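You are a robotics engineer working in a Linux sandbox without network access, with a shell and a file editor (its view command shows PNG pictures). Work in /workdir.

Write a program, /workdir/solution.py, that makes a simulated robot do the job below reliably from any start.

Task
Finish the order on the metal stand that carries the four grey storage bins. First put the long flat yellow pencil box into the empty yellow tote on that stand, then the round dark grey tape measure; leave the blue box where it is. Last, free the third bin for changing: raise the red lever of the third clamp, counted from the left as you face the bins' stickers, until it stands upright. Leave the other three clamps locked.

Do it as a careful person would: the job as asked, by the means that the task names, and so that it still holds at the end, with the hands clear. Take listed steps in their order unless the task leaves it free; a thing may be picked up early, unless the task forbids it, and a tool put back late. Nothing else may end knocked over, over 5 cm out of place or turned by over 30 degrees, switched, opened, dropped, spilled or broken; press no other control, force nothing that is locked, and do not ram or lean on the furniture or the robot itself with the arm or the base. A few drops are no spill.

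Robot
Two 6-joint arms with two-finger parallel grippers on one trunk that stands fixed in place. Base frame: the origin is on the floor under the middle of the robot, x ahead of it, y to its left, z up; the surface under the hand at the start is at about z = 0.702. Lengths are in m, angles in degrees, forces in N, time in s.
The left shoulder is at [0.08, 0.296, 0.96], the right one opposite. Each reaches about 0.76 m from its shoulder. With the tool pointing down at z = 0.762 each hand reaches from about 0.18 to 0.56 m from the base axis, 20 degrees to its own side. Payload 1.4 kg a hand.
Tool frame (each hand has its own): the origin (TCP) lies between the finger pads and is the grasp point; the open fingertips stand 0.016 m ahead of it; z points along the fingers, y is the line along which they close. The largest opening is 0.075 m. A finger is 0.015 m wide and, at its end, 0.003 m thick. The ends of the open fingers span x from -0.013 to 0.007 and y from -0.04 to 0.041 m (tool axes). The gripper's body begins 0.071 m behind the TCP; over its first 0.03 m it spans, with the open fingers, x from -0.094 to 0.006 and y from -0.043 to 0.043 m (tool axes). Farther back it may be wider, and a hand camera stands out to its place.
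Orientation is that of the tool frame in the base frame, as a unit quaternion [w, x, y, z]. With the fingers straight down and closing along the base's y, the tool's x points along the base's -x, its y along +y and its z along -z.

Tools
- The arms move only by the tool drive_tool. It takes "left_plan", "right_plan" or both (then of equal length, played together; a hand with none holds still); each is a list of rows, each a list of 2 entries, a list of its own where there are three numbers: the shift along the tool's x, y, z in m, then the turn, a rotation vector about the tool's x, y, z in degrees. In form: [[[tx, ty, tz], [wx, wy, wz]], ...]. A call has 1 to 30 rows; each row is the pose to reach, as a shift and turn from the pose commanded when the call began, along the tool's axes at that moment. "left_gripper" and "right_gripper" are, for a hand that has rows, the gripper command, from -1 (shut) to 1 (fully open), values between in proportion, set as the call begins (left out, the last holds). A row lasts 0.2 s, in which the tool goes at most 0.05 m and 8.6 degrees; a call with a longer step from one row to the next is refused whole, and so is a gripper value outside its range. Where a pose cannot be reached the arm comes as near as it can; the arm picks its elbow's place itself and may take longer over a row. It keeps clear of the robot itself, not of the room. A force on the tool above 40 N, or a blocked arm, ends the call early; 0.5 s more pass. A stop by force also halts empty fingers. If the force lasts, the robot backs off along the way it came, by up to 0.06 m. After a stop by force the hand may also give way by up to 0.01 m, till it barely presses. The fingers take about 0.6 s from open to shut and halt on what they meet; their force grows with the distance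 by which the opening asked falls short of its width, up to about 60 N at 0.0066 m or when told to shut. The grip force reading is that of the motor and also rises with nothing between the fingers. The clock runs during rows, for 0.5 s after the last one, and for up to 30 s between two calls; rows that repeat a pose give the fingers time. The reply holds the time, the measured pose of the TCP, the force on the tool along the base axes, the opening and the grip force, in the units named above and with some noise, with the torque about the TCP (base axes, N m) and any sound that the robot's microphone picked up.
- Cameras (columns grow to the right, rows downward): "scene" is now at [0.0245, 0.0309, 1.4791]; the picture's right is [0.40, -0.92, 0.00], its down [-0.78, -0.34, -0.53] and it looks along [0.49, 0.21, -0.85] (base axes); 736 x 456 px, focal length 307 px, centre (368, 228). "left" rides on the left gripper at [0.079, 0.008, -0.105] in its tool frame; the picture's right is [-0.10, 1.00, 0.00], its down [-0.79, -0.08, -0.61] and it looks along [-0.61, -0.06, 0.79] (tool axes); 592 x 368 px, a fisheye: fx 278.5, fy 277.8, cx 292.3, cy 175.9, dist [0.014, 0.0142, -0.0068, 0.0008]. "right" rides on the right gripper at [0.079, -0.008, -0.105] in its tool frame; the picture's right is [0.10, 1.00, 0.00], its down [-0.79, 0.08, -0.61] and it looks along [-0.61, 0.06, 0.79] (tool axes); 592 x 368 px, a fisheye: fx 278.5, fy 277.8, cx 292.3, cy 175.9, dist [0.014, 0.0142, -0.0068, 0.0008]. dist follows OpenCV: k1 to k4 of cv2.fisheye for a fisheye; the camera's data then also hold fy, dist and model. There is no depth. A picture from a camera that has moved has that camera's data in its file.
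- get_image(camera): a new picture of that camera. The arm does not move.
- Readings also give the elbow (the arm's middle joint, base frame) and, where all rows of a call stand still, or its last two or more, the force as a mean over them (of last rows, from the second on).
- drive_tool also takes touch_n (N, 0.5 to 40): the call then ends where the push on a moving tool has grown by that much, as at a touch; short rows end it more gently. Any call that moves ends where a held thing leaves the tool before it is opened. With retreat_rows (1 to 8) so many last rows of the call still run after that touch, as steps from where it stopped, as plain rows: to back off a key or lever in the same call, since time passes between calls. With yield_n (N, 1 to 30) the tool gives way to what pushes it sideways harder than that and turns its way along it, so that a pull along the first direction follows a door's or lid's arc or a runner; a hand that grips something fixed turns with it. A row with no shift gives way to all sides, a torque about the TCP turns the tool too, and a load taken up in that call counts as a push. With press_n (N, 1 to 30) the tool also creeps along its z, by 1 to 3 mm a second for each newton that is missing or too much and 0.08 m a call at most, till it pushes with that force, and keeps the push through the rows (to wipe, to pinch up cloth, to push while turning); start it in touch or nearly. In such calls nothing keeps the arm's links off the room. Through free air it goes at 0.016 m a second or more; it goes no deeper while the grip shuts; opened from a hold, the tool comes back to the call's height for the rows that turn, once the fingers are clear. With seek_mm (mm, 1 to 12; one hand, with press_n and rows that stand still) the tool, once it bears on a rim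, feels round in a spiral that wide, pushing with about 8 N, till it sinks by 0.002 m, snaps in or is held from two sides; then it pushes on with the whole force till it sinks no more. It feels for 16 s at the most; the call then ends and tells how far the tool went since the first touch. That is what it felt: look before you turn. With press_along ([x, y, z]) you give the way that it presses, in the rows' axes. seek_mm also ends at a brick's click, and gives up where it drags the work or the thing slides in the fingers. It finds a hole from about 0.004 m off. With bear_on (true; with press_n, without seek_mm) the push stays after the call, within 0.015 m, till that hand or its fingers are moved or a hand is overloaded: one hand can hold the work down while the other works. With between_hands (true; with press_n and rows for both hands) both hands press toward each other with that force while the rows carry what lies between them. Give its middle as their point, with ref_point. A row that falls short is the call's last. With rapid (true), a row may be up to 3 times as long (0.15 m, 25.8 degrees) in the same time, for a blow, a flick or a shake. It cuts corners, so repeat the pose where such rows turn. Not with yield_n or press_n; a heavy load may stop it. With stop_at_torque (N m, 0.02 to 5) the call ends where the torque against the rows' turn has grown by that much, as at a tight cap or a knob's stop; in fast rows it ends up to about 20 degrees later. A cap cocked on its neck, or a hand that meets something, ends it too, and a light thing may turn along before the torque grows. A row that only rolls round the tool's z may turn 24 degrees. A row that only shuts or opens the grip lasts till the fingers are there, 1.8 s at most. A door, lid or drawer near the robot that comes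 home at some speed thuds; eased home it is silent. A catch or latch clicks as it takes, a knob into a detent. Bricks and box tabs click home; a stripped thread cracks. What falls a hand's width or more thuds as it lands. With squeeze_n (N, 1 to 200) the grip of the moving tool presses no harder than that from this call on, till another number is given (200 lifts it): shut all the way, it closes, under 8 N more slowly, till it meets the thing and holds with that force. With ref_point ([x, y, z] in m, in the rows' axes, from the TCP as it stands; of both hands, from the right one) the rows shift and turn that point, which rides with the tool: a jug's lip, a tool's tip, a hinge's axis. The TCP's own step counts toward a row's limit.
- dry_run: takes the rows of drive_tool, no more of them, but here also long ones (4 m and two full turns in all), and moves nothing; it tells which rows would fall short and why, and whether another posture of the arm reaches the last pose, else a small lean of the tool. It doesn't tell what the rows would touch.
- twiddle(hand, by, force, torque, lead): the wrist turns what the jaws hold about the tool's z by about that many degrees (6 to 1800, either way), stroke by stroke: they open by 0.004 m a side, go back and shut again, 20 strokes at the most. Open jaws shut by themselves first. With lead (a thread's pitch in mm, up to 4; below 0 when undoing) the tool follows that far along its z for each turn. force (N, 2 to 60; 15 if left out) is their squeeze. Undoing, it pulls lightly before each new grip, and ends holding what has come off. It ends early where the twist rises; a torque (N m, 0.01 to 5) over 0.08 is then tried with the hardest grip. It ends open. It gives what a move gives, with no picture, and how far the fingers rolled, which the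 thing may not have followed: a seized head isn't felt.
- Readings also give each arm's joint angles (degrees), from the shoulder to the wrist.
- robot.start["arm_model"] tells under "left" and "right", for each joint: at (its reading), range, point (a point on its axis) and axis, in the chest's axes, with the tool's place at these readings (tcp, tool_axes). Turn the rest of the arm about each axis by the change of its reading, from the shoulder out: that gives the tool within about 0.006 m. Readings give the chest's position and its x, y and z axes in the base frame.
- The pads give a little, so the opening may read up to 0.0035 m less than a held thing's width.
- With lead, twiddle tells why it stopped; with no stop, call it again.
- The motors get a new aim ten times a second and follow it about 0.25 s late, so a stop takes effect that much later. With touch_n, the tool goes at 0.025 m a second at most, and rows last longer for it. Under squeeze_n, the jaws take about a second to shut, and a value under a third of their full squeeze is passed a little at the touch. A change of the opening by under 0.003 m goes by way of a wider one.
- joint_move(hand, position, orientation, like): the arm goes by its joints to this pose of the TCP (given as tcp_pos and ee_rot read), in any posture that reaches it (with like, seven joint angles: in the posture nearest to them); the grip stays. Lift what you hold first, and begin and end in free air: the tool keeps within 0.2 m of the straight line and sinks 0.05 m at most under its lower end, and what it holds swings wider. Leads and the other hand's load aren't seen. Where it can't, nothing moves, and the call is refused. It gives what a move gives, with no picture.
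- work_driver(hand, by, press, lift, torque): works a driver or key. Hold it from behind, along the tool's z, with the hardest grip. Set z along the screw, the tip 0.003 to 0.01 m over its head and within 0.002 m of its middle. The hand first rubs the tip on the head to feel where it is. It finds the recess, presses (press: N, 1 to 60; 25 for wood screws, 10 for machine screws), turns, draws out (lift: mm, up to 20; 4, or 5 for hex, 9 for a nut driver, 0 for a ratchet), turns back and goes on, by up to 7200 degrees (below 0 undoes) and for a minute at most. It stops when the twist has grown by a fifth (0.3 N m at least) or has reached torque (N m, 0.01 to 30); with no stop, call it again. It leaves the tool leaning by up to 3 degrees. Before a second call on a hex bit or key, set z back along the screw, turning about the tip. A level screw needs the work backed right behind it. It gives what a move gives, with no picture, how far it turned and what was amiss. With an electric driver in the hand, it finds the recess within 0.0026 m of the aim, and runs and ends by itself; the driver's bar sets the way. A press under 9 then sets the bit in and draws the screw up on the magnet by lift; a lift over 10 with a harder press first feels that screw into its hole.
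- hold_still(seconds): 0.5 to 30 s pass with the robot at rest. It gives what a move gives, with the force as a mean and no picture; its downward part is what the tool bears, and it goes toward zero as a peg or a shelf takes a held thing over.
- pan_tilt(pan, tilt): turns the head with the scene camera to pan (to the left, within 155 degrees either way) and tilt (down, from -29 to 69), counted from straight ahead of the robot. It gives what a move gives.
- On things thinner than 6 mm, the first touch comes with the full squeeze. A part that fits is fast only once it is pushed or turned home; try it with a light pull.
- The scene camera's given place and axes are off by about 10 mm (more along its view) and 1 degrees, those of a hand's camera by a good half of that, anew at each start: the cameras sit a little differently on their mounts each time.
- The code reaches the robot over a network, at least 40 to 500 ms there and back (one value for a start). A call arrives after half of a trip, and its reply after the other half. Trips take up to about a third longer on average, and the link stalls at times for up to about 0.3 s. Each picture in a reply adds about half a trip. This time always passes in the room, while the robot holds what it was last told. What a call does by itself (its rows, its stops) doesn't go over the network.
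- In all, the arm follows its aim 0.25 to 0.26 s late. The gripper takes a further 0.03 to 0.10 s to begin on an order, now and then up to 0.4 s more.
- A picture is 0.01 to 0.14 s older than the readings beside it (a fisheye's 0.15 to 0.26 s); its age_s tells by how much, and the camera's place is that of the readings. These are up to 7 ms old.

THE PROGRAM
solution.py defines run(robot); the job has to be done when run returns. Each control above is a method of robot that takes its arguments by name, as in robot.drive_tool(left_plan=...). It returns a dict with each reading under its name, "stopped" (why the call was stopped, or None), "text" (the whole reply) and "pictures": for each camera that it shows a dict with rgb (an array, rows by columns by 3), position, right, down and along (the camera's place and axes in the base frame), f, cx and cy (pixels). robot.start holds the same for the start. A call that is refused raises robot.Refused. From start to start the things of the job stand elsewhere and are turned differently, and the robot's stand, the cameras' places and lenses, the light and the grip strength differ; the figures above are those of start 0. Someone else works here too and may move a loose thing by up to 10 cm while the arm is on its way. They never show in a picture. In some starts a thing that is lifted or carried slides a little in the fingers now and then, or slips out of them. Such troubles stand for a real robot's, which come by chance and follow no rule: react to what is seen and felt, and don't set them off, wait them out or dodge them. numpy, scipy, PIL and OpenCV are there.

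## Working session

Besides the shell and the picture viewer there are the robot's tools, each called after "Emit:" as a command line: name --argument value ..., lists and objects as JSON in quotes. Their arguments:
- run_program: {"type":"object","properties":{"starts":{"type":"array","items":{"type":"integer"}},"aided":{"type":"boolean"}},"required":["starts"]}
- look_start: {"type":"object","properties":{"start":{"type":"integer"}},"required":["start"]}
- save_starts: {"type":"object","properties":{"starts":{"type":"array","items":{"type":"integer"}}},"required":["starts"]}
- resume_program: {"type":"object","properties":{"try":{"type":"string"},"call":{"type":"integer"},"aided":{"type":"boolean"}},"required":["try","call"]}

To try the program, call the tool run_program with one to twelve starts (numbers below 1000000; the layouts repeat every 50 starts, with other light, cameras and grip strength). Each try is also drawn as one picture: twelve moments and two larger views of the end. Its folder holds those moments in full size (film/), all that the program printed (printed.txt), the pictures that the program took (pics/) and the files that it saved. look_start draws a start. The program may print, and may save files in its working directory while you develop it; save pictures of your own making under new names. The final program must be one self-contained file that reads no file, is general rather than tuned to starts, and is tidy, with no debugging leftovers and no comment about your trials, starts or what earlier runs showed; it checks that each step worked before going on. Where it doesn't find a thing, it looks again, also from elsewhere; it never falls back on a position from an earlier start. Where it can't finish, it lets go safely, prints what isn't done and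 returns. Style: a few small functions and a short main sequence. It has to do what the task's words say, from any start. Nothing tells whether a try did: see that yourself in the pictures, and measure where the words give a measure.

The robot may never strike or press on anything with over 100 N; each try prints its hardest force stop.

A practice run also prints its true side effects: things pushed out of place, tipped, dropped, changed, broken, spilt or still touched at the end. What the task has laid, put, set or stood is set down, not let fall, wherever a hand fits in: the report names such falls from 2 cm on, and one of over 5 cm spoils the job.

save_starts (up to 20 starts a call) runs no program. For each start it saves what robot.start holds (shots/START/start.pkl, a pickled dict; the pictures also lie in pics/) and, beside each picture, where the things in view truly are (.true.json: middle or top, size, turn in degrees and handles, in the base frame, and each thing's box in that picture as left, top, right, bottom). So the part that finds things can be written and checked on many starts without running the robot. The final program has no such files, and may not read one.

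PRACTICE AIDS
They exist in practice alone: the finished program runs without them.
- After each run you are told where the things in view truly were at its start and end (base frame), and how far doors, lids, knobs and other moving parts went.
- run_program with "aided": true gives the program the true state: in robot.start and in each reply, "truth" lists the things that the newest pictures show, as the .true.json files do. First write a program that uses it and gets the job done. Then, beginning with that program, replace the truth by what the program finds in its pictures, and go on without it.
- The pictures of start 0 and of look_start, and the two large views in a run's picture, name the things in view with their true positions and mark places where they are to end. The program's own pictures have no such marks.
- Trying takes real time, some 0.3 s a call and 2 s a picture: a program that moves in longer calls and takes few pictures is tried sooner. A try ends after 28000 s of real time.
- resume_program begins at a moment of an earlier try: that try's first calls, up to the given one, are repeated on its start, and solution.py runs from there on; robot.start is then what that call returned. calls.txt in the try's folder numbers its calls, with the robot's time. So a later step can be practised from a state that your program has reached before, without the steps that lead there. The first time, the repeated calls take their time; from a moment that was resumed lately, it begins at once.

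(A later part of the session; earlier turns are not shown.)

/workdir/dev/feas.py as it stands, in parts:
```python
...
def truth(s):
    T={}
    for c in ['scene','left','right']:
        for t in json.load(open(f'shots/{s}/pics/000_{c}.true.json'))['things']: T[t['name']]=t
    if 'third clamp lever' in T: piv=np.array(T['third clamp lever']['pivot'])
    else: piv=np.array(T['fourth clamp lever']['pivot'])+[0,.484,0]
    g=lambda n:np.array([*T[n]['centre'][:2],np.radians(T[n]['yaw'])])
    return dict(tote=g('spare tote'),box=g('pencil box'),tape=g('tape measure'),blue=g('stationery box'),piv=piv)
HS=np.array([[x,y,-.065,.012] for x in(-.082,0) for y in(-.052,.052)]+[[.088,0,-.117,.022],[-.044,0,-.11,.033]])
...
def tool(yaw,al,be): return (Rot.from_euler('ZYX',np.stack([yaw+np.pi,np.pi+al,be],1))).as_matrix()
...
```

```bash
cd /workdir; mkdir -p src; cat > src/a_head.py <<'E'
"""Packs the pencil box and the tape measure into the tote, then opens the third clamp.

The head camera finds everything roughly and the hand cameras guide the last centimetres.
Where no one arm reaches both an item and the tote's floor, one hand sets the item down
at a spot on the stand that both reach, and the other takes it on from there.
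"""
from dataclasses import dataclass, field, replace
from itertools import product

import cv2
import numpy as np
from scipy.optimize import least_squares, minimize
from scipy.spatial.transform import Rotation

X, Y, Z = np.eye(3)
BOX, TAPE, BLUE, TOTE = "pencil box", "tape measure", "blue box", "tote"

# The stand and the things on it (m).
TOP = 0.702
HALF_SIZE = {BOX: (0.09, 0.03, 0.0125), TAPE: (0.036, 0.016, 0.0335),
             BLUE: (0.05, 0.035, 0.0225), TOTE: (0.121, 0.176, 0.12)}
TOTE_TAPER, TOTE_CORNER, TOTE_FLOOR = 0.022, 0.03, 0.005
PIVOT_HEIGHT, CLAMP_PITCH = 0.028, 0.48
PIVOT_TO_EDGE, PIVOT_TO_BINS, BIN_HEIGHT = 0.38, 0.095, 0.31
LEVER_REST = np.radians(12.6)

# The arms (m, rad). Joints: swing, shoulder, elbow, wrist pitch, wrist yaw, roll.
SIDE = {"left": 1, "right": -1}
SHOULDER, UPPER, FORE, WRIST, HAND, CRANK = 0.02, 0.264, 0.2522, 0.074, 0.1664, 0.044
BEND = np.radians(13.76)
LOW, HIGH = np.radians([[-100, -30, 28, -83, -80, -113], [100, 112, 165, 83, 80, 113]])
OPEN, FINGERTIP = 0.075, 0.016
ROOM = 0.045  # clearance beyond which a pose counts as quite free


class Setback(Exception):
    """A step did not work out; the job may go on after a fresh look."""


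@dataclass
class Thing:
    """A loose thing: its middle, its axes (x the long one, z up) and half its size along them."""
    name: str
    p: np.ndarray
    R: np.ndarray
    half: np.ndarray

    @property
    def yaw(self):
        return np.arctan2(self.R[1, 0], self.R[0, 0])


@dataclass
class Scene:
    """What is known of the stand: the third lever's pivot, the tote and the small things."""
    pivot: np.ndarray = None
    tote: Thing = None
    items: dict = field(default_factory=dict)

    def without(self, name):
        return replace(self, items={n: t for n, t in self.items.items() if n != name})


# ---------------------------------------------------------------- geometry

def turn(axes, *angles):
    """Rotation matrices from turns about the named moving axes."""
    angles = np.stack(np.broadcast_arrays(*angles), -1)
    return Rotation.from_euler(axes, angles.reshape(-1, len(axes))).as_matrix().reshape(
        angles.shape[:-1] + (3, 3))


def grid(*ranges):
    return np.array(list(product(*ranges)), float)


def apply(R, v):
    return np.einsum("...ij,...j->...i", R, v)


def dot(a, b):
    return (a * b).sum(-1)


def norm(v):
    return np.sqrt(dot(v, v))


def arm_base(hand):
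    return np.array([0.06, 0.3 * SIDE[hand], 0.96])


def forward(hand, q):
    """Tool position, tool axes and the centres of balls that cover the forearm and wrist."""
    swing, shoulder, elbow, pitch, yaw, roll = np.moveaxis(q, -1, 0)[..., None]
    out = np.cos(swing) * X + np.sin(swing) * Y

    def way(angle):
        return out * np.sin(angle) + Z * np.cos(angle)

    link, under = way(shoulder + elbow + pitch), way(shoulder + elbow + pitch + np.pi / 2)
    knuckle = (arm_base(hand) + SHOULDER * out + UPPER * way(shoulder)
               + FORE * way(shoulder + elbow - BEND))
    wrist = knuckle + WRIST * link
    z = link * np.cos(yaw) + np.cross(Z, out) * np.sin(yaw)
    x = under * np.cos(roll) + np.cross(z, under) * np.sin(roll)
    balls = [knuckle - back * way(shoulder + elbow) for back in (0.2, 0.15, 0.1, 0.05, 0)]
    balls += [wrist, wrist - 0.06 * under, knuckle - 0.04 * under + 0.02 * link]
    return wrist + HAND * z + CRANK * x, np.stack([x, np.cross(z, x), z], -1), np.stack(balls, -2)


ARM_RADII = [0.032, 0.03, 0.03, 0.03, 0.042, 0.035, 0.04, 0.035]


def inverse(hand, p, R):
    """Joint angles for tool poses; a pose out of reach gives angles beyond the limits."""
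    x, z = R[..., 0], R[..., 2]
    wrist = p - HAND * z - CRANK * x - arm_base(hand)
    swing = np.arctan2(wrist[..., 1], wrist[..., 0])
    out = np.cos(swing)[..., None] * X + np.sin(swing)[..., None] * Y
    slope = np.arctan2(dot(z, out), z[..., 2]) % (2 * np.pi)
    u = dot(wrist, out) - SHOULDER - WRIST * np.sin(slope)
    v = wrist[..., 2] - WRIST * np.cos(slope)
    fold = np.arccos(np.clip((u * u + v * v - UPPER ** 2 - FORE ** 2) / (2 * UPPER * FORE), -1, 1))
    shoulder = np.arctan2(u, v) - np.arctan2(FORE * np.sin(fold), UPPER + FORE * np.cos(fold))
    under = out * np.cos(slope)[..., None] - Z * np.sin(slope)[..., None]
    yaw = np.arcsin(np.clip(dot(z, np.cross(Z, out)), -1, 1))
    roll = np.arctan2(dot(x, np.cross(z, under)), dot(x, under))
    return np.stack([swing, shoulder, fold + BEND, slope - shoulder - fold - BEND, yaw, roll], -1)


def reachable(q, spare=0.0):
    return ((q >= LOW + spare) & (q <= HIGH - spare)).all(-1)


def hand_balls(gap):
    """Balls (x, y, z, radius) in the tool frame that cover the gripper at this opening."""
    balls = [(0.088, 0, -0.117, 0.022), (0.04, 0, -0.12, 0.012), (-0.044, 0, -0.11, 0.033)]
    for side in (-1, 1):
        y = side * gap / 2
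        balls += [(-0.003, y, 0.01, 0.006), (-0.012, y, -0.018, 0.014), (-0.03, y, -0.045, 0.02)]
        balls += [(x, side * max(gap / 2 + 0.014, 0.032), -0.066, 0.012) for x in (-0.082, -0.003)]
    return np.array(balls)


def thing_balls(thing):
    """Balls that fill a thing, in the frame that its pose is given in."""
    radius = thing.half.min()
    inner = np.unique(grid((-1, 0, 1), (-1, 1), (-1, 1)) * (thing.half - radius), axis=0)
    return np.c_[thing.p + inner @ thing.R.T, np.full(len(inner), radius)]


def box_distance(local, half):
    beyond = np.abs(local) - half
    return norm(np.maximum(beyond, 0)) + np.minimum(beyond.max(-1), 0)


def outside_tote(points, tote):
    """Level distance from the tote's wall, below zero within it."""
    inset = np.clip(1 - (points[..., 2:] - TOP) / (2 * tote.half[2]), 0, 1) * TOTE_TAPER
    local = ((points - tote.p) @ tote.R)[..., :2]
    return box_distance(local, tote.half[:2] - inset - TOTE_CORNER) - TOTE_CORNER


def clearance(points, radii, scene):
    """Free room round balls. Room to low things, which are passed slowly, counts double."""
    x, y, z = np.moveaxis(points - (scene.pivot[0], scene.pivot[1], TOP), -1, 0)
    tote = np.hypot(outside_tote(points, scene.tote), np.maximum(z - 2 * scene.tote.half[2], 0))
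    bins = np.maximum(PIVOT_TO_BINS - x, z - BIN_HEIGHT)
    beside = (y + CLAMP_PITCH / 2) % CLAMP_PITCH - CLAMP_PITCH / 2
    low = [box_distance(np.stack([x, beside, z], -1), (0.11, 0.015, 0.06))]
    low += [box_distance((points - t.p) @ t.R, t.half) for t in scene.items.values()]
    return np.minimum(np.minimum(tote, bins) - radii, 2 * (np.min(low, 0) - radii))


def body(hand, q, balls):
    """Centres and radii of the arm's balls and of the given ones, which ride with the tool."""
    p, R, arm = forward(hand, q)
    riding = p[..., None, :] + balls[:, :3] @ np.swapaxes(R, -1, -2)
    return np.concatenate([arm, riding], -2), np.r_[ARM_RADII, balls[:, 3]]


def crowding(room):
    """The cost of having only so much clearance."""
    return np.where(room > 0.003, (np.maximum(ROOM - room, 0) / 0.02) ** 3, np.inf)


E
cat > src/b_plan.py <<'E'
# ---------------------------------------------------------------- planning

def densify(path, step=0.04):
    """The same joint path in steps of at most so many radians."""
    legs = [np.linspace(a, b, int(np.abs(b - a).max() / step) + 2)[1:]
            for a, b in zip(path[:-1], path[1:])]
    return np.vstack([path[0], *legs])


def resample(path, along, at):
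    return np.stack([np.interp(at, along, joint) for joint in path.T], -1)


def climb(hand, q, height):
    """Joint path straight up to a height, the tool leaning outward as far as the wrist needs."""
    p, R, _ = forward(hand, q)
    leans = turn("ZYZ", q[0], -np.radians(np.arange(0, 70, 2)), -q[0]) @ R
    path = [q]
    for z in np.arange(p[2] + 0.03, height + 0.03, 0.03):
        options = inverse(hand, np.r_[p[:2], z], leans)
        path += list(options[reachable(options)][:1])
    return path


def travel_room(hand, q, balls, scene):
    points, radii = body(hand, q, balls)
    return np.minimum(clearance(points, radii, scene), 1.5 * (points[..., 2] - radii - TOP))


def relax(hand, path, balls, scene):
    """Shortens a joint path while pushing it away from the obstacles."""
    path = densify(path)
    along = np.r_[0, np.cumsum(norm(np.diff(forward(hand, path)[0], axis=0)) + 0.002)]
    path = resample(path, along, np.linspace(0, along[-1], int(along[-1] / 0.025) + 4))
    nudges = np.vstack([np.zeros(6), 1e-5 * np.eye(6)])[:, None]
    weight = np.array([3, 3, 2, 1, 1, 0.3]) * 4

    def cost(flat):
        q = flat.reshape(-1, 6)
        lack = np.maximum(ROOM + 0.01 - travel_room(hand, q + nudges, balls, scene), 0)
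        near = ((lack / 0.03) ** 3).sum(-1)
        steps = np.diff(np.vstack([path[0], q, path[-1]]), axis=0)
        slope = (near[1:] - near[0]).T / 1e-5 - 2 * weight * np.diff(steps, axis=0)
        return near[0].sum() + (weight * steps ** 2).sum(), slope.ravel()

    best = minimize(cost, path[1:-1].ravel(), jac=True, method="L-BFGS-B",
                    bounds=list(zip(LOW, HIGH)) * (len(path) - 2), options={"maxiter": 60})
    return densify(np.vstack([path[0], best.x.reshape(-1, 6), path[-1]]))


def route(hand, start, goal, balls, scene):
    """A clear joint path: low and direct if there is room, else over the tote's rim."""
    options = []
    for height in (0, TOP + 0.18, TOP + 0.36):
        path = relax(hand, climb(hand, start, height) + climb(hand, goal, height)[::-1], balls, scene)
        room = travel_room(hand, path, balls, scene).min(-1)
        spare = room.min() - min(room[0], room[-1], 0.03)
        if spare > -0.004:
            return path
        options.append((spare, path))
    spare, path = max(options, key=lambda option: option[0])
    if spare < -0.02:
        raise Setback("no clear way for the arm")
    return path


def grips_for(thing):
    """Ways to hold a thing from above: tool positions and axes in its frame, and their costs."""
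    long, wide, high = thing.half
    shifts = (-0.04, -0.02, 0, 0.02, 0.04) if long > 0.06 else (0,)
    skews, bank_max = ((-20, 0, 20), 30) if wide < 0.02 else ((0,), 18)
    shift, skew, lean, bank = grid(shifts, skews, range(-36, 37, 6),
                                   np.linspace(-bank_max, bank_max, 13)).T
    cost = (shift / 0.03) ** 2 + (skew / 12) ** 2 + (lean / 35) ** 2 + (2.2 * bank / bank_max) ** 2
    R = turn("ZYX", *np.radians([skew, 180 + lean, bank]))
    lowest = np.abs(R[:, 2]) @ (0.007, OPEN / 2, FINGERTIP) + 0.002 - high
    return np.c_[shift, 0 * shift, np.maximum(lowest, 0.006)], R, cost


def release_gap(thing):
    return min(2 * thing.half[1] + 0.014, OPEN)


def holding_poses(thing, spots, grip_p, grip_R):
    """Tool poses (grips by spots) that hold the thing as it rests at spots (x, y, floor, yaw)."""
    R = turn("Z", spots[:, 3])
    return spots[:, :3] + thing.half[2] * Z + apply(R, grip_p[:, None]), R @ grip_R[:, None]


def pose_costs(hand, p, R, gap, scene):
    """How cramped tool poses at the stand's top are; infinite where they can't be taken."""
    q = inverse(hand, p, R)
    able = reachable(q, 0.05) & reachable(inverse(hand, p + 0.04 * Z, R))
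    points, radii = body(hand, q[able], hand_balls(gap))
    above = np.where(radii > 0.01, 3 * (points[..., 2] - radii - TOP), 1)
    cost = np.full(able.shape, np.inf)
    cost[able] = crowding(np.minimum(clearance(points, radii, scene), above).min(-1))
    return cost


def footprints(thing, spots):
    """The thing's balls as it rests at each spot."""
    balls = thing_balls(replace(thing, p=thing.half[2] * Z, R=np.eye(3)))
    return spots[:, None, :3] + apply(turn("Z", spots[:, 3])[:, None], balls[:, :3]), balls[:, 3]


def free_spots(thing, spots, scene):
    """Those spots at which the thing has room, and the cost of each."""
    cost = crowding(clearance(*footprints(thing, spots), scene).min(-1) + 0.005)
    return spots[np.isfinite(cost)], cost[np.isfinite(cost)]


def tote_spots(thing, scene):
    local = grid(np.linspace(-0.06, 0.06, 9), np.linspace(-0.1, 0.1, 9), [0],
                 np.radians(range(0, 360, 15)))
    places = scene.tote.p * (1, 1, 0) + local[:, :3] @ scene.tote.R.T + (TOP + TOTE_FLOOR) * Z
    return free_spots(thing, np.c_[places, local[:, 3] + scene.tote.yaw], scene)


def relay_spots(thing, scene):
    """Spots on the stand between the arms, in pairs that are half a turn apart."""
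    edge = scene.pivot[0] - PIVOT_TO_EDGE
    spots = grid(edge + np.arange(0.06, 0.19, 0.02), np.arange(-0.26, 0.2, 0.025), [TOP],
                 np.radians(grid(range(0, 180, 20), (0, 180)).sum(1)))
    points, radii = footprints(thing, spots)
    safe = (points[..., 0] - radii > edge + 0.02) & (outside_tote(points, scene.tote) > 0)
    return free_spots(thing, spots[safe.all(-1)], scene)


def placing_costs(hand, thing, places, grip_p, grip_R, scene, gap=None):
    spots, cost = places
    poses = holding_poses(thing, spots, grip_p, grip_R)
    return cost + pose_costs(hand, *poses, gap or release_gap(thing), scene)


E
cat > dev/load.py <<'E'
import json,pickle,sys,time,glob
for f in sorted(glob.glob('/workdir/src/[a-e]_*.py')): exec(compile(open(f).read(),f,'exec'))
np.set_printoptions(precision=3,suppress=True,linewidth=170)
NAMES={'pencil box':BOX,'tape measure':TAPE,'stationery box':BLUE,'spare tote':TOTE}
def scene_of(L):
    T={t['name']:t for t in L}
    piv=np.array(T['third clamp lever']['pivot']) if 'third clamp lever' in T else np.array(T['fourth clamp lever']['pivot'])+[0,.484,0] if 'fourth clamp lever' in T else None
    it={v:Thing(v,np.array(T[k]['centre']),turn('Z',np.radians(T[k]['yaw'])),np.array(HALF_SIZE[v])) for k,v in NAMES.items() if k in T}
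    return Scene(piv,it.pop(TOTE,None),it)
def true_scene(s):
    return scene_of([t for c in ['scene','left','right'] for t in json.load(open(f'/workdir/shots/{s}/pics/000_{c}.true.json'))['things']])
E
cat > dev/feas2.py <<'E'
exec(open('dev/load.py').read())
for s in range(30):
    sc=true_scene(s); t0=time.time(); o=f'{s:2d}'
    for h in SIDE:
      res={}
      for n in (BOX,TAPE):
        th=sc.items[n]; gp,gR,gc=grips_for(th); k=np.argsort(gc)[:40]; pl=tote_spots(th,sc.without(n))
        c=placing_costs(h,th,pl,gp[k],gR[k],sc.without(n))+gc[k,None]; best=c.min(0); ok=np.isfinite(best); res[n]=(pl[0][ok],best[ok],np.degrees(np.arcsin(gR[k][c.argmin(0)][ok][:,0,2])))
      (sb,cb,lb),(st,ct,lt)=res[BOX],res[TAPE]
      if len(sb)==0 or len(st)==0: continue
      tape=replace(sc.items[TAPE],half=np.array([.036,.028,.0335])); P,r=footprints(tape,st); P=P.copy(); P[...,2]=sb[0,2]
      tot=[]
      for b in sb:
        d=(box_distance((P-b[:3])@turn('Z',b[3]),np.array([.09,.03,1]))-r).min(-1); tot.append((ct+crowding(2*d+.01)))
      tot=np.array(tot)+cb[:,None]; i,j=np.unravel_index(tot.argmin(),tot.shape)
      loc=lambda b:np.r_[((b[:3]-sc.tote.p)@sc.tote.R)[:2]*1000,np.degrees(b[3]-sc.tote.yaw)%180].round().astype(int)
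      o+=f' {h} alone {cb.min():.1f} {ct.min():.1f} joint {tot.min():.1f} = {cb[i]:.1f}+{ct[j]:.1f} {loc(sb[i])} {lb[i]:.0f} {loc(st[j])} {lt[j]:.0f}'
    print(o,f'{time.time()-t0:.1f}s')
E
python3 dev/feas2.py
```

```text
 0 left alone 0.1 0.0 joint 1.3 = 0.4+0.9 [ 15  25 105] 6 [-45 -50  60] -18 0.8s
 1 left alone 0.0 0.0 joint 1.5 = 0.5+0.9 [ 15 -25  75] 12 [-45  50 120] -18 0.6s
 2 left alone 0.0 0.0 joint 1.5 = 0.5+0.9 [-15 -25 105] 12 [45 50 60] -18 0.6s
 3 left alone 0.3 0.0 joint 1.4 = 0.5+0.9 [-15 -25 105] 6 [45 50 60] -18 right alone 9.8 8.5 joint inf = 9.8+10.7 [-60 -75   0] 18 [ -60 -100    0] 18 0.7s
 4 left alone 0.0 0.0 joint 1.6 = 0.4+1.2 [15  0 75] 6 [-45  75 120] -18 right alone 6.0 1.6 joint 8.7 = 6.3+1.9 [-60  75   0] 18 [-45   0  60] -24 0.6s
 5 left alone 0.0 0.0 joint 1.3 = 0.2+1.0 [-15   0 105] 0 [45 75 60] -24 0.7s
 6 left alone 0.0 0.0 joint 1.3 = 0.3+1.0 [15  0 75] 0 [-45  75 120] -24 right alone 8.2 8.5 joint inf = 8.2+11.4 [-60  75   0] 18 [-60  50   0] 18 0.8s
 7 left alone 0.5 0.1 joint 1.9 = 0.8+1.0 [ 15 -25  75] 0 [-45  50 105] -12 1.0s
 8 left alone 0.1 0.0 joint 1.3 = 0.4+0.9 [-15  25  75] 6 [ 45 -50 120] -18 0.8s
 9 left alone 0.5 0.1 joint 1.9 = 0.8+1.0 [ 15  25 105] 0 [-45 -50  75] -12 right alone 9.6 6.1 joint 20.4 = 11.6+8.7 [ -30 -100   90] 12 [  45 -100  105] 24 0.9s
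10 left alone 0.5 0.1 joint 2.0 = 0.9+1.0 [ 15  25 105] 0 [-45 -50  75] -12 0.5s
11 left alone 0.0 0.0 joint 1.5 = 0.4+1.1 [-15   0 105] 6 [45 75 60] -24 0.6s
12 left alone 0.5 0.1 joint 1.8 = 0.8+1.0 [-15 -25 105] 0 [45 50 75] -12 0.8s
13 left alone 0.0 0.0 joint 1.3 = 0.2+1.0 [-15   0 105] 0 [45 75 60] -24 0.7s
14 left alone 0.1 0.0 joint 1.3 = 0.3+1.0 [-15   0 105] 0 [45 75 60] -24 0.9s
15 left alone 0.0 0.0 joint 1.4 = 0.4+1.0 [ 15   0 105] 6 [-45 -75  60] -24 0.8s
16 left alone 1.4 0.2 joint 7.5 = 7.0+0.5 [ 60 -75   0] 6 [15 25 90] -12 0.2s
17 left alone 0.0 0.0 joint 1.3 = 0.4+0.9 [-15 -25 105] 6 [45 50 60] -18 0.6s
18 left alone 0.5 0.1 joint 1.8 = 0.8+1.0 [-15 -25 105] 0 [45 50 75] -12 0.7s
19 left alone 0.5 0.5 joint 3.1 = 0.6+2.5 [  0 -25  75] 24 [-45 100 150] -24 0.4s
20 left alone 0.3 0.2 joint 1.9 = 0.5+1.2 [-15   0 105] 12 [45 75 45] -24 0.5s
21 left alone 2.1 0.8 joint 4.5 = 2.1+2.5 [ 0  0 60] 24 [  45 -100  150] -24 0.3s
22 left alone 0.1 0.0 joint 1.3 = 0.4+0.9 [ 15  25 105] 6 [-45 -50  60] -18 0.8s
23 left alone 0.0 0.0 joint 1.5 = 0.4+1.1 [-15   0 105] 6 [45 75 60] -24 0.6s
24 left alone 0.5 0.1 joint 1.8 = 0.8+1.0 [ 15 -25  75] 0 [-45  50 105] -12 right alone 2.1 0.8 joint 4.6 = 2.1+2.2 [ 0  0 60] 24 [  30 -100  150] -18 0.7s
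25 left alone 0.0 0.0 joint 1.3 = 0.2+1.0 [-15   0 105] 0 [45 75 60] -24 0.7s
26 left alone 0.6 0.4 joint 2.3 = 0.6+1.7 [  0 -25 105] 24 [ 45 100  45] -24 0.3s
27 left alone 0.5 0.1 joint 1.6 = 0.6+0.9 [ 15  25 105] 6 [-45 -50  60] -18 0.8s
28 left alone 0.0 0.0 joint 1.3 = 0.2+1.0 [-15   0  75] 0 [ 45 -75 120] -24 right alone 0.4 0.2 joint 1.8 = 0.5+1.2 [ 15   0 105] 12 [-45 -75  60] -18 0.9s
29 left alone 0.1 0.0 joint 1.3 = 0.4+0.9 [-15 -25 105] 6 [45 50 60] -18 0.8s
```

```bash
cd /workdir; python3 - <<'E'
s=open('src/b_plan.py').read()
s=s[:s.index('def grips_for')]
s+='''def grips_for(thing):
    """Ways to hold a thing from above: tool positions and axes in its frame, and their costs."""
    shifts = (-0.04, -0.02, 0, 0.02, 0.04) if thing.half[0] > 0.06 else (0,)
    shift, lean = grid(shifts, np.radians(range(-35, 36, 7))).T
    cost = (shift / 0.025) ** 2 + (lean / 0.6) ** 2
    return shift[:, None] * X + 0.005 * Z, turn("Y", np.pi + lean), cost


def release_gap(thing):
    return min(2 * thing.half[1] + 0.016, OPEN)


def holding_poses(thing, spots, grip_p, grip_R):
    """Tool poses (grips by spots) that hold the thing at spots (x, y, floor, yaw, bank, cost)."""
    resting = turn("ZX", spots[:, 3], spots[:, 4])
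    p = spots[:, :3] + thing.half[2] * Z + apply(resting, grip_p[:, None])
    R = resting @ grip_R[:, None]
    tips_below = np.abs(R[..., 2, :]) @ (0.007, release_gap(thing) / 2, FINGERTIP)
    p[..., 2] = np.maximum(p[..., 2], spots[:, 2] + tips_below + 0.002)
    return p, R


def spot_costs(hand, thing, spots, grip_p, grip_R, gap, scene):
    """How hard it is to hold the thing with each grip at each spot; infinite if impossible."""
    p, R = holding_poses(thing, spots, grip_p, grip_R)
    q = inverse(hand, p, R)
    able = reachable(q, 0.07)
    points, radii = body(hand, q[able], hand_balls(gap))
    above = np.where(radii > 0.01, 3 * (points[..., 2] - radii - TOP), 1)
    cost = np.full(able.shape, np.inf)
    cost[able] = crowding(np.minimum(clearance(points, radii, scene), above).min(-1))
    return cost + spots[:, 5]


def footprints(thing, spots):
    """The thing's balls as it rests at each spot."""
    balls = thing_balls(replace(thing, p=thing.half[2] * Z, R=np.eye(3)))
    return spots[:, None, :3] + apply(turn("Z", spots[:, 3])[:, None], balls[:, :3]), balls[:, 3]


def free_spots(thing, spots, scene):
    """Those spots at which the thing has room, the cramped ones at a higher cost."""
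    spots[:, 5] += crowding(clearance(*footprints(thing, spots), scene).min(-1) + 0.005)
    return spots[np.isfinite(spots[:, 5])]


def pick_spots(thing):
    """Where the thing lies, with the twists and banks that the closing jaws can take up."""
    twists, steepest = ((-0.35, 0, 0.35), 0.55) if thing.half[1] < 0.02 else ((0,), 0.32)
    flip, twist, bank = grid((0, np.pi), twists, np.linspace(-steepest, steepest, 15)).T
    cost = (twist / 0.2) ** 2 + (2.5 * bank / steepest) ** 2
    return np.c_[np.tile(thing.p - thing.half[2] * Z, (len(cost), 1)), thing.yaw + flip + twist, bank, cost]


def tote_spots(thing, scene):
    x, y, yaw, bank = grid(np.linspace(-0.06, 0.06, 9), np.linspace(-0.1, 0.1, 9),
                           np.radians(range(0, 360, 15)), (-0.12, 0, 0.12)).T
    places = scene.tote.p[:2] + np.c_[x, y] @ scene.tote.R[:2, :2].T
    floor = np.full(len(x), TOP + TOTE_FLOOR)
    cost = (bank * thing.half[2] / 0.003) ** 2
    return free_spots(thing, np.c_[places, floor, scene.tote.yaw + yaw, bank, cost], scene)


def leave_room(thing, spots, later, scene):
    """Adds to each spot's cost that of setting a later thing down beside it."""
    others = tote_spots(later, scene.without(later.name))
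    grip_p, grip_R, grip_cost = grips_for(later)
    cost = np.min([spot_costs(hand, later, others, grip_p, grip_R, release_gap(later), scene)
                   + grip_cost[:, None] for hand in SIDE], (0, 1))
    others, cost = others[cost < 10], cost[cost < 10]
    points, radii = footprints(replace(later, half=later.half + 0.012 * Y), others)
    for spot in spots:
        local = ((points - spot[:3]) @ turn("Z", spot[3]))[..., :2]
        room = (box_distance(local, thing.half[:2]) - radii).min(-1)
        spot[5] += (cost + crowding(2 * room)).min(initial=12)
    return spots


def relay_spots(thing, taker, goals, scene):
    """Spots on the stand from which the taker's hand can bring the thing on to the goals."""
    edge = scene.pivot[0] - PIVOT_TO_EDGE
    spots = grid(edge + np.arange(0.05, 0.2, 0.02), np.arange(-0.26, 0.2, 0.025), [TOP],
                 np.radians(range(0, 180, 20)), [0], [0])
    points, radii = footprints(thing, spots)
    spots[:, 5] = 0.5 * crowding((points[..., 0] - radii - edge).min(-1) - 0.005)
    spots = free_spots(thing, spots[(outside_tote(points, scene.tote) > 0).all(-1)], scene)
    spots = np.vstack([spots, spots + (0, 0, 0, np.pi, 0, 0)])
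    grip_p, grip_R, cost = grips_for(thing)
    cost = cost + spot_costs(taker, thing, goals, grip_p, grip_R, release_gap(thing), scene).min(1)
    onward = (cost[:, None] + spot_costs(taker, thing, spots, grip_p, grip_R, OPEN, scene)).min(0)
    spots[:, 5] = np.tile(onward.reshape(2, -1).min(0), 2) + 1.5 + norm(spots[:, :2] - thing.p[:2])
    return spots[np.isfinite(spots[:, 5])]


@dataclass
class Move:
    """One carry: the hand, its grip, where it picks up and the spots where it may set down."""
    hand: str
    grip_p: np.ndarray
    grip_R: np.ndarray
    origin: np.ndarray
    goals: np.ndarray
    cost: float


def plan_move(name, scene, later=None):
    """The easiest next carry that brings the named thing on its way into the tote."""
    thing, rest = scene.items[name], scene.without(name)
    in_tote = tote_spots(thing, rest)
    if later in scene.items:
        in_tote = leave_room(thing, in_tote, scene.items[later], rest)
    grip_p, grip_R, grip_cost = grips_for(thing)
    origins, moves = pick_spots(thing), []
    for hand, other in (("left", "right"), ("right", "left")):
        pick = grip_cost[:, None] + spot_costs(hand, thing, origins, grip_p, grip_R, OPEN, rest)
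        if not np.isfinite(pick.min()) or not len(in_tote):
            continue
        for goals in (in_tote, relay_spots(thing, other, in_tote, rest)):
            place = spot_costs(hand, thing, goals, grip_p, grip_R, release_gap(thing), rest)
            total = pick.min(1) + place.min(1, initial=np.inf)
            g = total.argmin()
            if np.isfinite(total[g]):
                moves.append(Move(hand, grip_p[g:g + 1], grip_R[g:g + 1],
                                  origins[pick[g].argmin()], goals, total[g]))
    if not moves:
        raise Setback(f"neither hand can bring the {name} to the tote")
    return min(moves, key=lambda move: move.cost)


def lever_point(pivot, angle, radius, under=0.0):
    """A point so far along the lever and so far under it, the lever raised by this angle."""
    return pivot + apply(turn("Y", angle + LEVER_REST), -np.multiply.outer(radius, X) - np.multiply.outer(under, Z))


def plan_stroke(hand, tips, scene):
    """Joint path that takes the shut fingertips through these points, and its cost."""
    heading, slope, roll = np.radians(grid(range(-5, 86, 5), range(15, 66, 5), range(-135, 136, 15))).T
    R = turn("ZYZ", -SIDE[hand] * heading, np.pi / 2 + slope, roll)
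    total, paths = np.zeros(1), None
    for tip in tips:
        q = inverse(hand, tip - FINGERTIP * R[..., 2], R)
        q = q[reachable(q, 0.07)]
        points, radii = body(hand, q, hand_balls(0))
        far = norm(points - tip) > 0.06
        room = np.minimum(clearance(points, radii, scene), 2 * (points[..., 2] - radii - TOP))
        cost = crowding(np.where(far, room, 1).min(-1))
        q, cost = q[np.isfinite(cost)], cost[np.isfinite(cost)]
        if not len(q):
            return None, np.inf
        if paths is None:
            total, paths = cost, q[:, None]
            continue
        ways = total + 30 * norm(q[:, None] - paths[:, -1]) ** 2
        total = ways.min(1) + cost
        paths = np.concatenate([paths[ways.argmin(1)], q[:, None]], 1)
    return paths[total.argmin()], total.min()


'''
open('src/b_plan.py','w').write(s)
E
cat > dev/feas3.py <<'E'
exec(open('dev/load.py').read())
for s in range(30):
    sc=true_scene(s); o=f'{s:2d}'
    for n,l in((BOX,TAPE),(TAPE,None)):
        t0=time.time()
        for hop in range(3):
            try: m=plan_move(n,sc,l)
            except Setback as e: o+=' '+str(e); break
            th=sc.items[n]; c=spot_costs(m.hand,th,m.goals,m.grip_p,m.grip_R,release_gap(th),sc.without(n))[0]; g=m.goals[c.argmin()]
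            sc.items[n]=replace(th,p=g[:3]+th.half[2]*Z,R=turn('Z',g[3]))
            o+=f' {m.hand[0]} c{m.cost:.1f} s{m.grip_p[0,0]*100:.0f} l{np.degrees(np.arcsin(m.grip_R[0,0,2])):.0f} b{np.degrees(m.origin[4]):.0f}'
            if outside_tote(g[:3],sc.tote)<0: break
            o+=f'({g[0]-sc.pivot[0]+.38:.2f},{g[1]:.2f})'
        o+=f' {time.time()-t0:.0f}s |'
    t0=time.time(); a=np.radians([0,0,15,30,45,60,75,90]); tips=lever_point(sc.pivot,a,np.array([.135,.085,.08,.08,.08,.08,.08,.08]),np.array([.03,.025]+[.007]*6))
    q,c=plan_stroke('right',tips,sc)
    print(o,f'lever {c:.1f}',None if q is None else np.degrees(q[[0,-1]][:,3:]).round().ravel(),f'{time.time()-t0:.0f}s')
E
python3 dev/feas3.py
```

```text
 0 r c12.5 s2 l-14 b-8(0.07,0.01) l c3.5 s2 l7 b5 8s | r c2.8 s0 l7 b0(0.07,-0.11) l c1.0 s0 l-21 b0 1s | lever 4.7 [22. 26. 77. -4. 15. 96.] 1s
 1 r c4.1 s0 l14 b0(0.19,-0.09) l c2.4 s0 l28 b0 7s | r c2.6 s0 l0 b0(0.09,-0.09) l c1.0 s0 l-21 b0 1s | lever 3.9 [ 24.  21.  92.   4.  20. 105.] 1s
 2 r c18.3 s-4 l35 b0(0.11,-0.11) l c7.5 s-4 l35 b0 6s | r c3.0 s0 l28 b0(0.07,-0.11) l c0.5 s0 l-21 b0 1s | lever 5.1 [  2.  36.  52. -15.  23.  66.] 0s
 3 r c4.2 s0 l-7 b0(0.11,-0.06) l c2.2 s0 l0 b0 9s | l c1.2 s0 l-21 b0 0s | lever 3.2 [24. 32. 71.  9. 30. 91.] 1s
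 4 r c5.0 s2 l28 b0 3s | r c4.1 s0 l21 b9(0.07,-0.16) l c1.2 s0 l28 b0 0s | lever 5.6 [  7.  43.  34. -17.  24.  53.] 0s
 5 r c3.5 s0 l14 b0(0.13,0.06) l c1.6 s0 l7 b0 7s | r c2.5 s0 l0 b0(0.11,-0.06) l c1.0 s0 l-21 b0 1s | lever 3.9 [ 24.  21.  92.   4.  20. 105.] 1s
 6 r c5.5 s0 l0 b10(0.15,-0.09) l c1.8 s0 l21 b0 8s | l c2.7 s0 l-7 b5 0s | lever 3.9 [ 24.  21.  92.   4.  20. 105.] 1s
 7 r c4.4 s0 l7 b0(0.09,-0.11) l c2.7 s0 l7 b0 9s | l c1.2 s0 l21 b0 0s | lever 3.2 [22. 31. 77.  9. 27. 95.] 2s
 8 r c4.4 s0 l0 b0(0.07,-0.16) l c1.8 s0 l21 b0 9s | r c2.7 s0 l14 b0(0.11,-0.06) l c1.0 s0 l-21 b0 1s | lever 3.7 [ 17.  34.  82.   2.  24. 102.] 1s
 9 r c7.0 s0 l7 b0(0.17,-0.09) l c4.0 s2 l21 b0 8s | l c1.2 s0 l21 b0 0s | lever 3.2 [18. 31. 77.  3. 26. 96.] 2s
10 r c10.4 s-2 l14 b0 2s | l c0.8 s0 l28 b-5 0s | lever 4.1 [ -7.  50.  46. -16.  34.  61.] 0s
11 r c4.5 s0 l21 b0(0.13,-0.04) l c2.2 s0 l21 b0 6s | r c2.8 s0 l0 b0(0.13,-0.11) l c1.3 s0 l-28 b0 1s | lever 3.7 [24. 36. 76.  8. 29. 97.] 1s
12 r c14.7 s2 l14 b0(0.15,-0.06) l c7.5 s2 l28 b-5 7s | r c3.5 s0 l7 b0(0.09,-0.11) l c2.0 s0 l-28 b0 1s | lever 4.9 [21. 23. 82. -1. 11. 98.] 0s
13 r c3.3 s0 l7 b0(0.17,-0.01) l c1.6 s0 l14 b0 7s | r c2.6 s0 l0 b0(0.09,-0.06) l c1.0 s0 l-21 b0 1s | lever 3.7 [ 17.  34.  82.   2.  24. 102.] 1s
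14 r c4.7 s0 l0 b0(0.17,-0.14) l c3.1 s0 l35 b0 8s | l c1.0 s0 l-21 b0 0s | lever 4.0 [10. 35. 75. -4. 22. 91.] 1s
15 r c3.8 s0 l14 b0(0.11,-0.01) l c1.6 s0 l7 b0 8s | r c2.6 s0 l7 b0(0.15,-0.09) l c1.0 s0 l-21 b0 1s | lever 3.7 [ 17.  34.  82.   2.  24. 102.] 1s
16 r c13.3 s0 l0 b16(0.11,-0.09) l c7.1 s2 l28 b0 2s | r c5.2 s0 l0 b0(0.09,-0.19) l c3.6 s0 l35 b0 0s | lever 7.9 [  5.  39.  25. -16.  13.  41.] 0s
17 r c3.3 s0 l7 b0(0.11,-0.09) l c1.6 s0 l14 b0 8s | r c2.6 s0 l0 b0(0.07,-0.14) l c1.0 s0 l-21 b0 1s | lever 3.7 [20. 36. 75.  2. 28. 98.] 1s
18 r c6.5 s-2 l14 b0(0.13,-0.14) l c3.9 s0 l35 b0 7s | r c3.3 s0 l21 b0(0.09,-0.11) l c1.3 s0 l-28 b0 0s | lever 4.7 [22. 26. 77. -4. 15. 96.] 1s
19 l c4.6 s0 l14 b-8 2s | r c10.8 s0 l28 b18(0.11,-0.09) l c2.6 s0 l-21 b0 0s | lever 4.7 [21. 23. 82. -1. 11. 98.] 1s
20 r c3.5 s0 l-7 b0(0.17,-0.04) l c1.8 s0 l14 b0 5s | l c1.3 s0 l-28 b0 0s | lever 3.9 [ 24.  21.  92.   4.  20. 105.] 1s
21 neither hand can bring the pencil box to the tote 1s | l c1.7 s0 l28 b9 0s | lever 5.0 [15. 26. 69. -9. 12. 84.] 0s
22 r c3.3 s0 l0 b0(0.09,-0.11) l c1.6 s0 l14 b0 8s | r c3.5 s0 l0 b9(0.13,-0.11) l c1.0 s0 l-21 b0 1s | lever 3.7 [ 17.  34.  82.   2.  24. 102.] 1s
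23 r c4.0 s0 l-14 b-3(0.11,-0.01) l c1.8 s0 l14 b0 6s | l c1.4 s0 l-28 b-5 0s | lever 4.7 [21. 23. 82. -1. 11. 98.] 1s
24 r c4.1 s0 l35 b0 3s | r c5.8 s0 l0 b0(0.05,-0.21) l c2.3 s0 l35 b0 0s | lever 9.5 [ 12.  58.  28. -12.  29.  22.] 0s
25 r c4.3 s0 l-7 b0(0.15,-0.06) l c2.2 s0 l21 b0 7s | r c2.6 s0 l0 b0(0.07,-0.16) l c1.0 s0 l-21 b0 1s | lever 3.7 [20. 36. 75.  2. 28. 98.] 2s
26 r c13.2 s-4 l21 b5(0.07,-0.01) l c3.1 s2 l21 b0 3s | r c3.5 s0 l14 b0(0.09,-0.11) l c1.6 s0 l-28 b0 0s | lever 5.0 [  2.  36.  52. -15.  23.  66.] 0s
27 r c10.5 s0 l14 b0(0.11,-0.19) l c6.3 s-2 l35 b3 7s | l c0.5 s0 l21 b0 0s | lever 4.7 [21. 23. 82. -1. 11. 98.] 0s
28 r c1.9 s0 l21 b0 4s | r c4.1 s0 l35 b5(0.07,-0.16) l c1.0 s0 l-21 b0 1s | lever 3.5 [  2.  45.  49. -10.  35.  66.] 1s
29 r c3.3 s0 l0 b0(0.09,-0.14) l c1.6 s0 l14 b0 10s | r c2.7 s0 l0 b0(0.17,-0.11) l c1.0 s0 l-21 b0 1s | lever 3.2 [18. 31. 77.  3. 26. 96.] 2s
```

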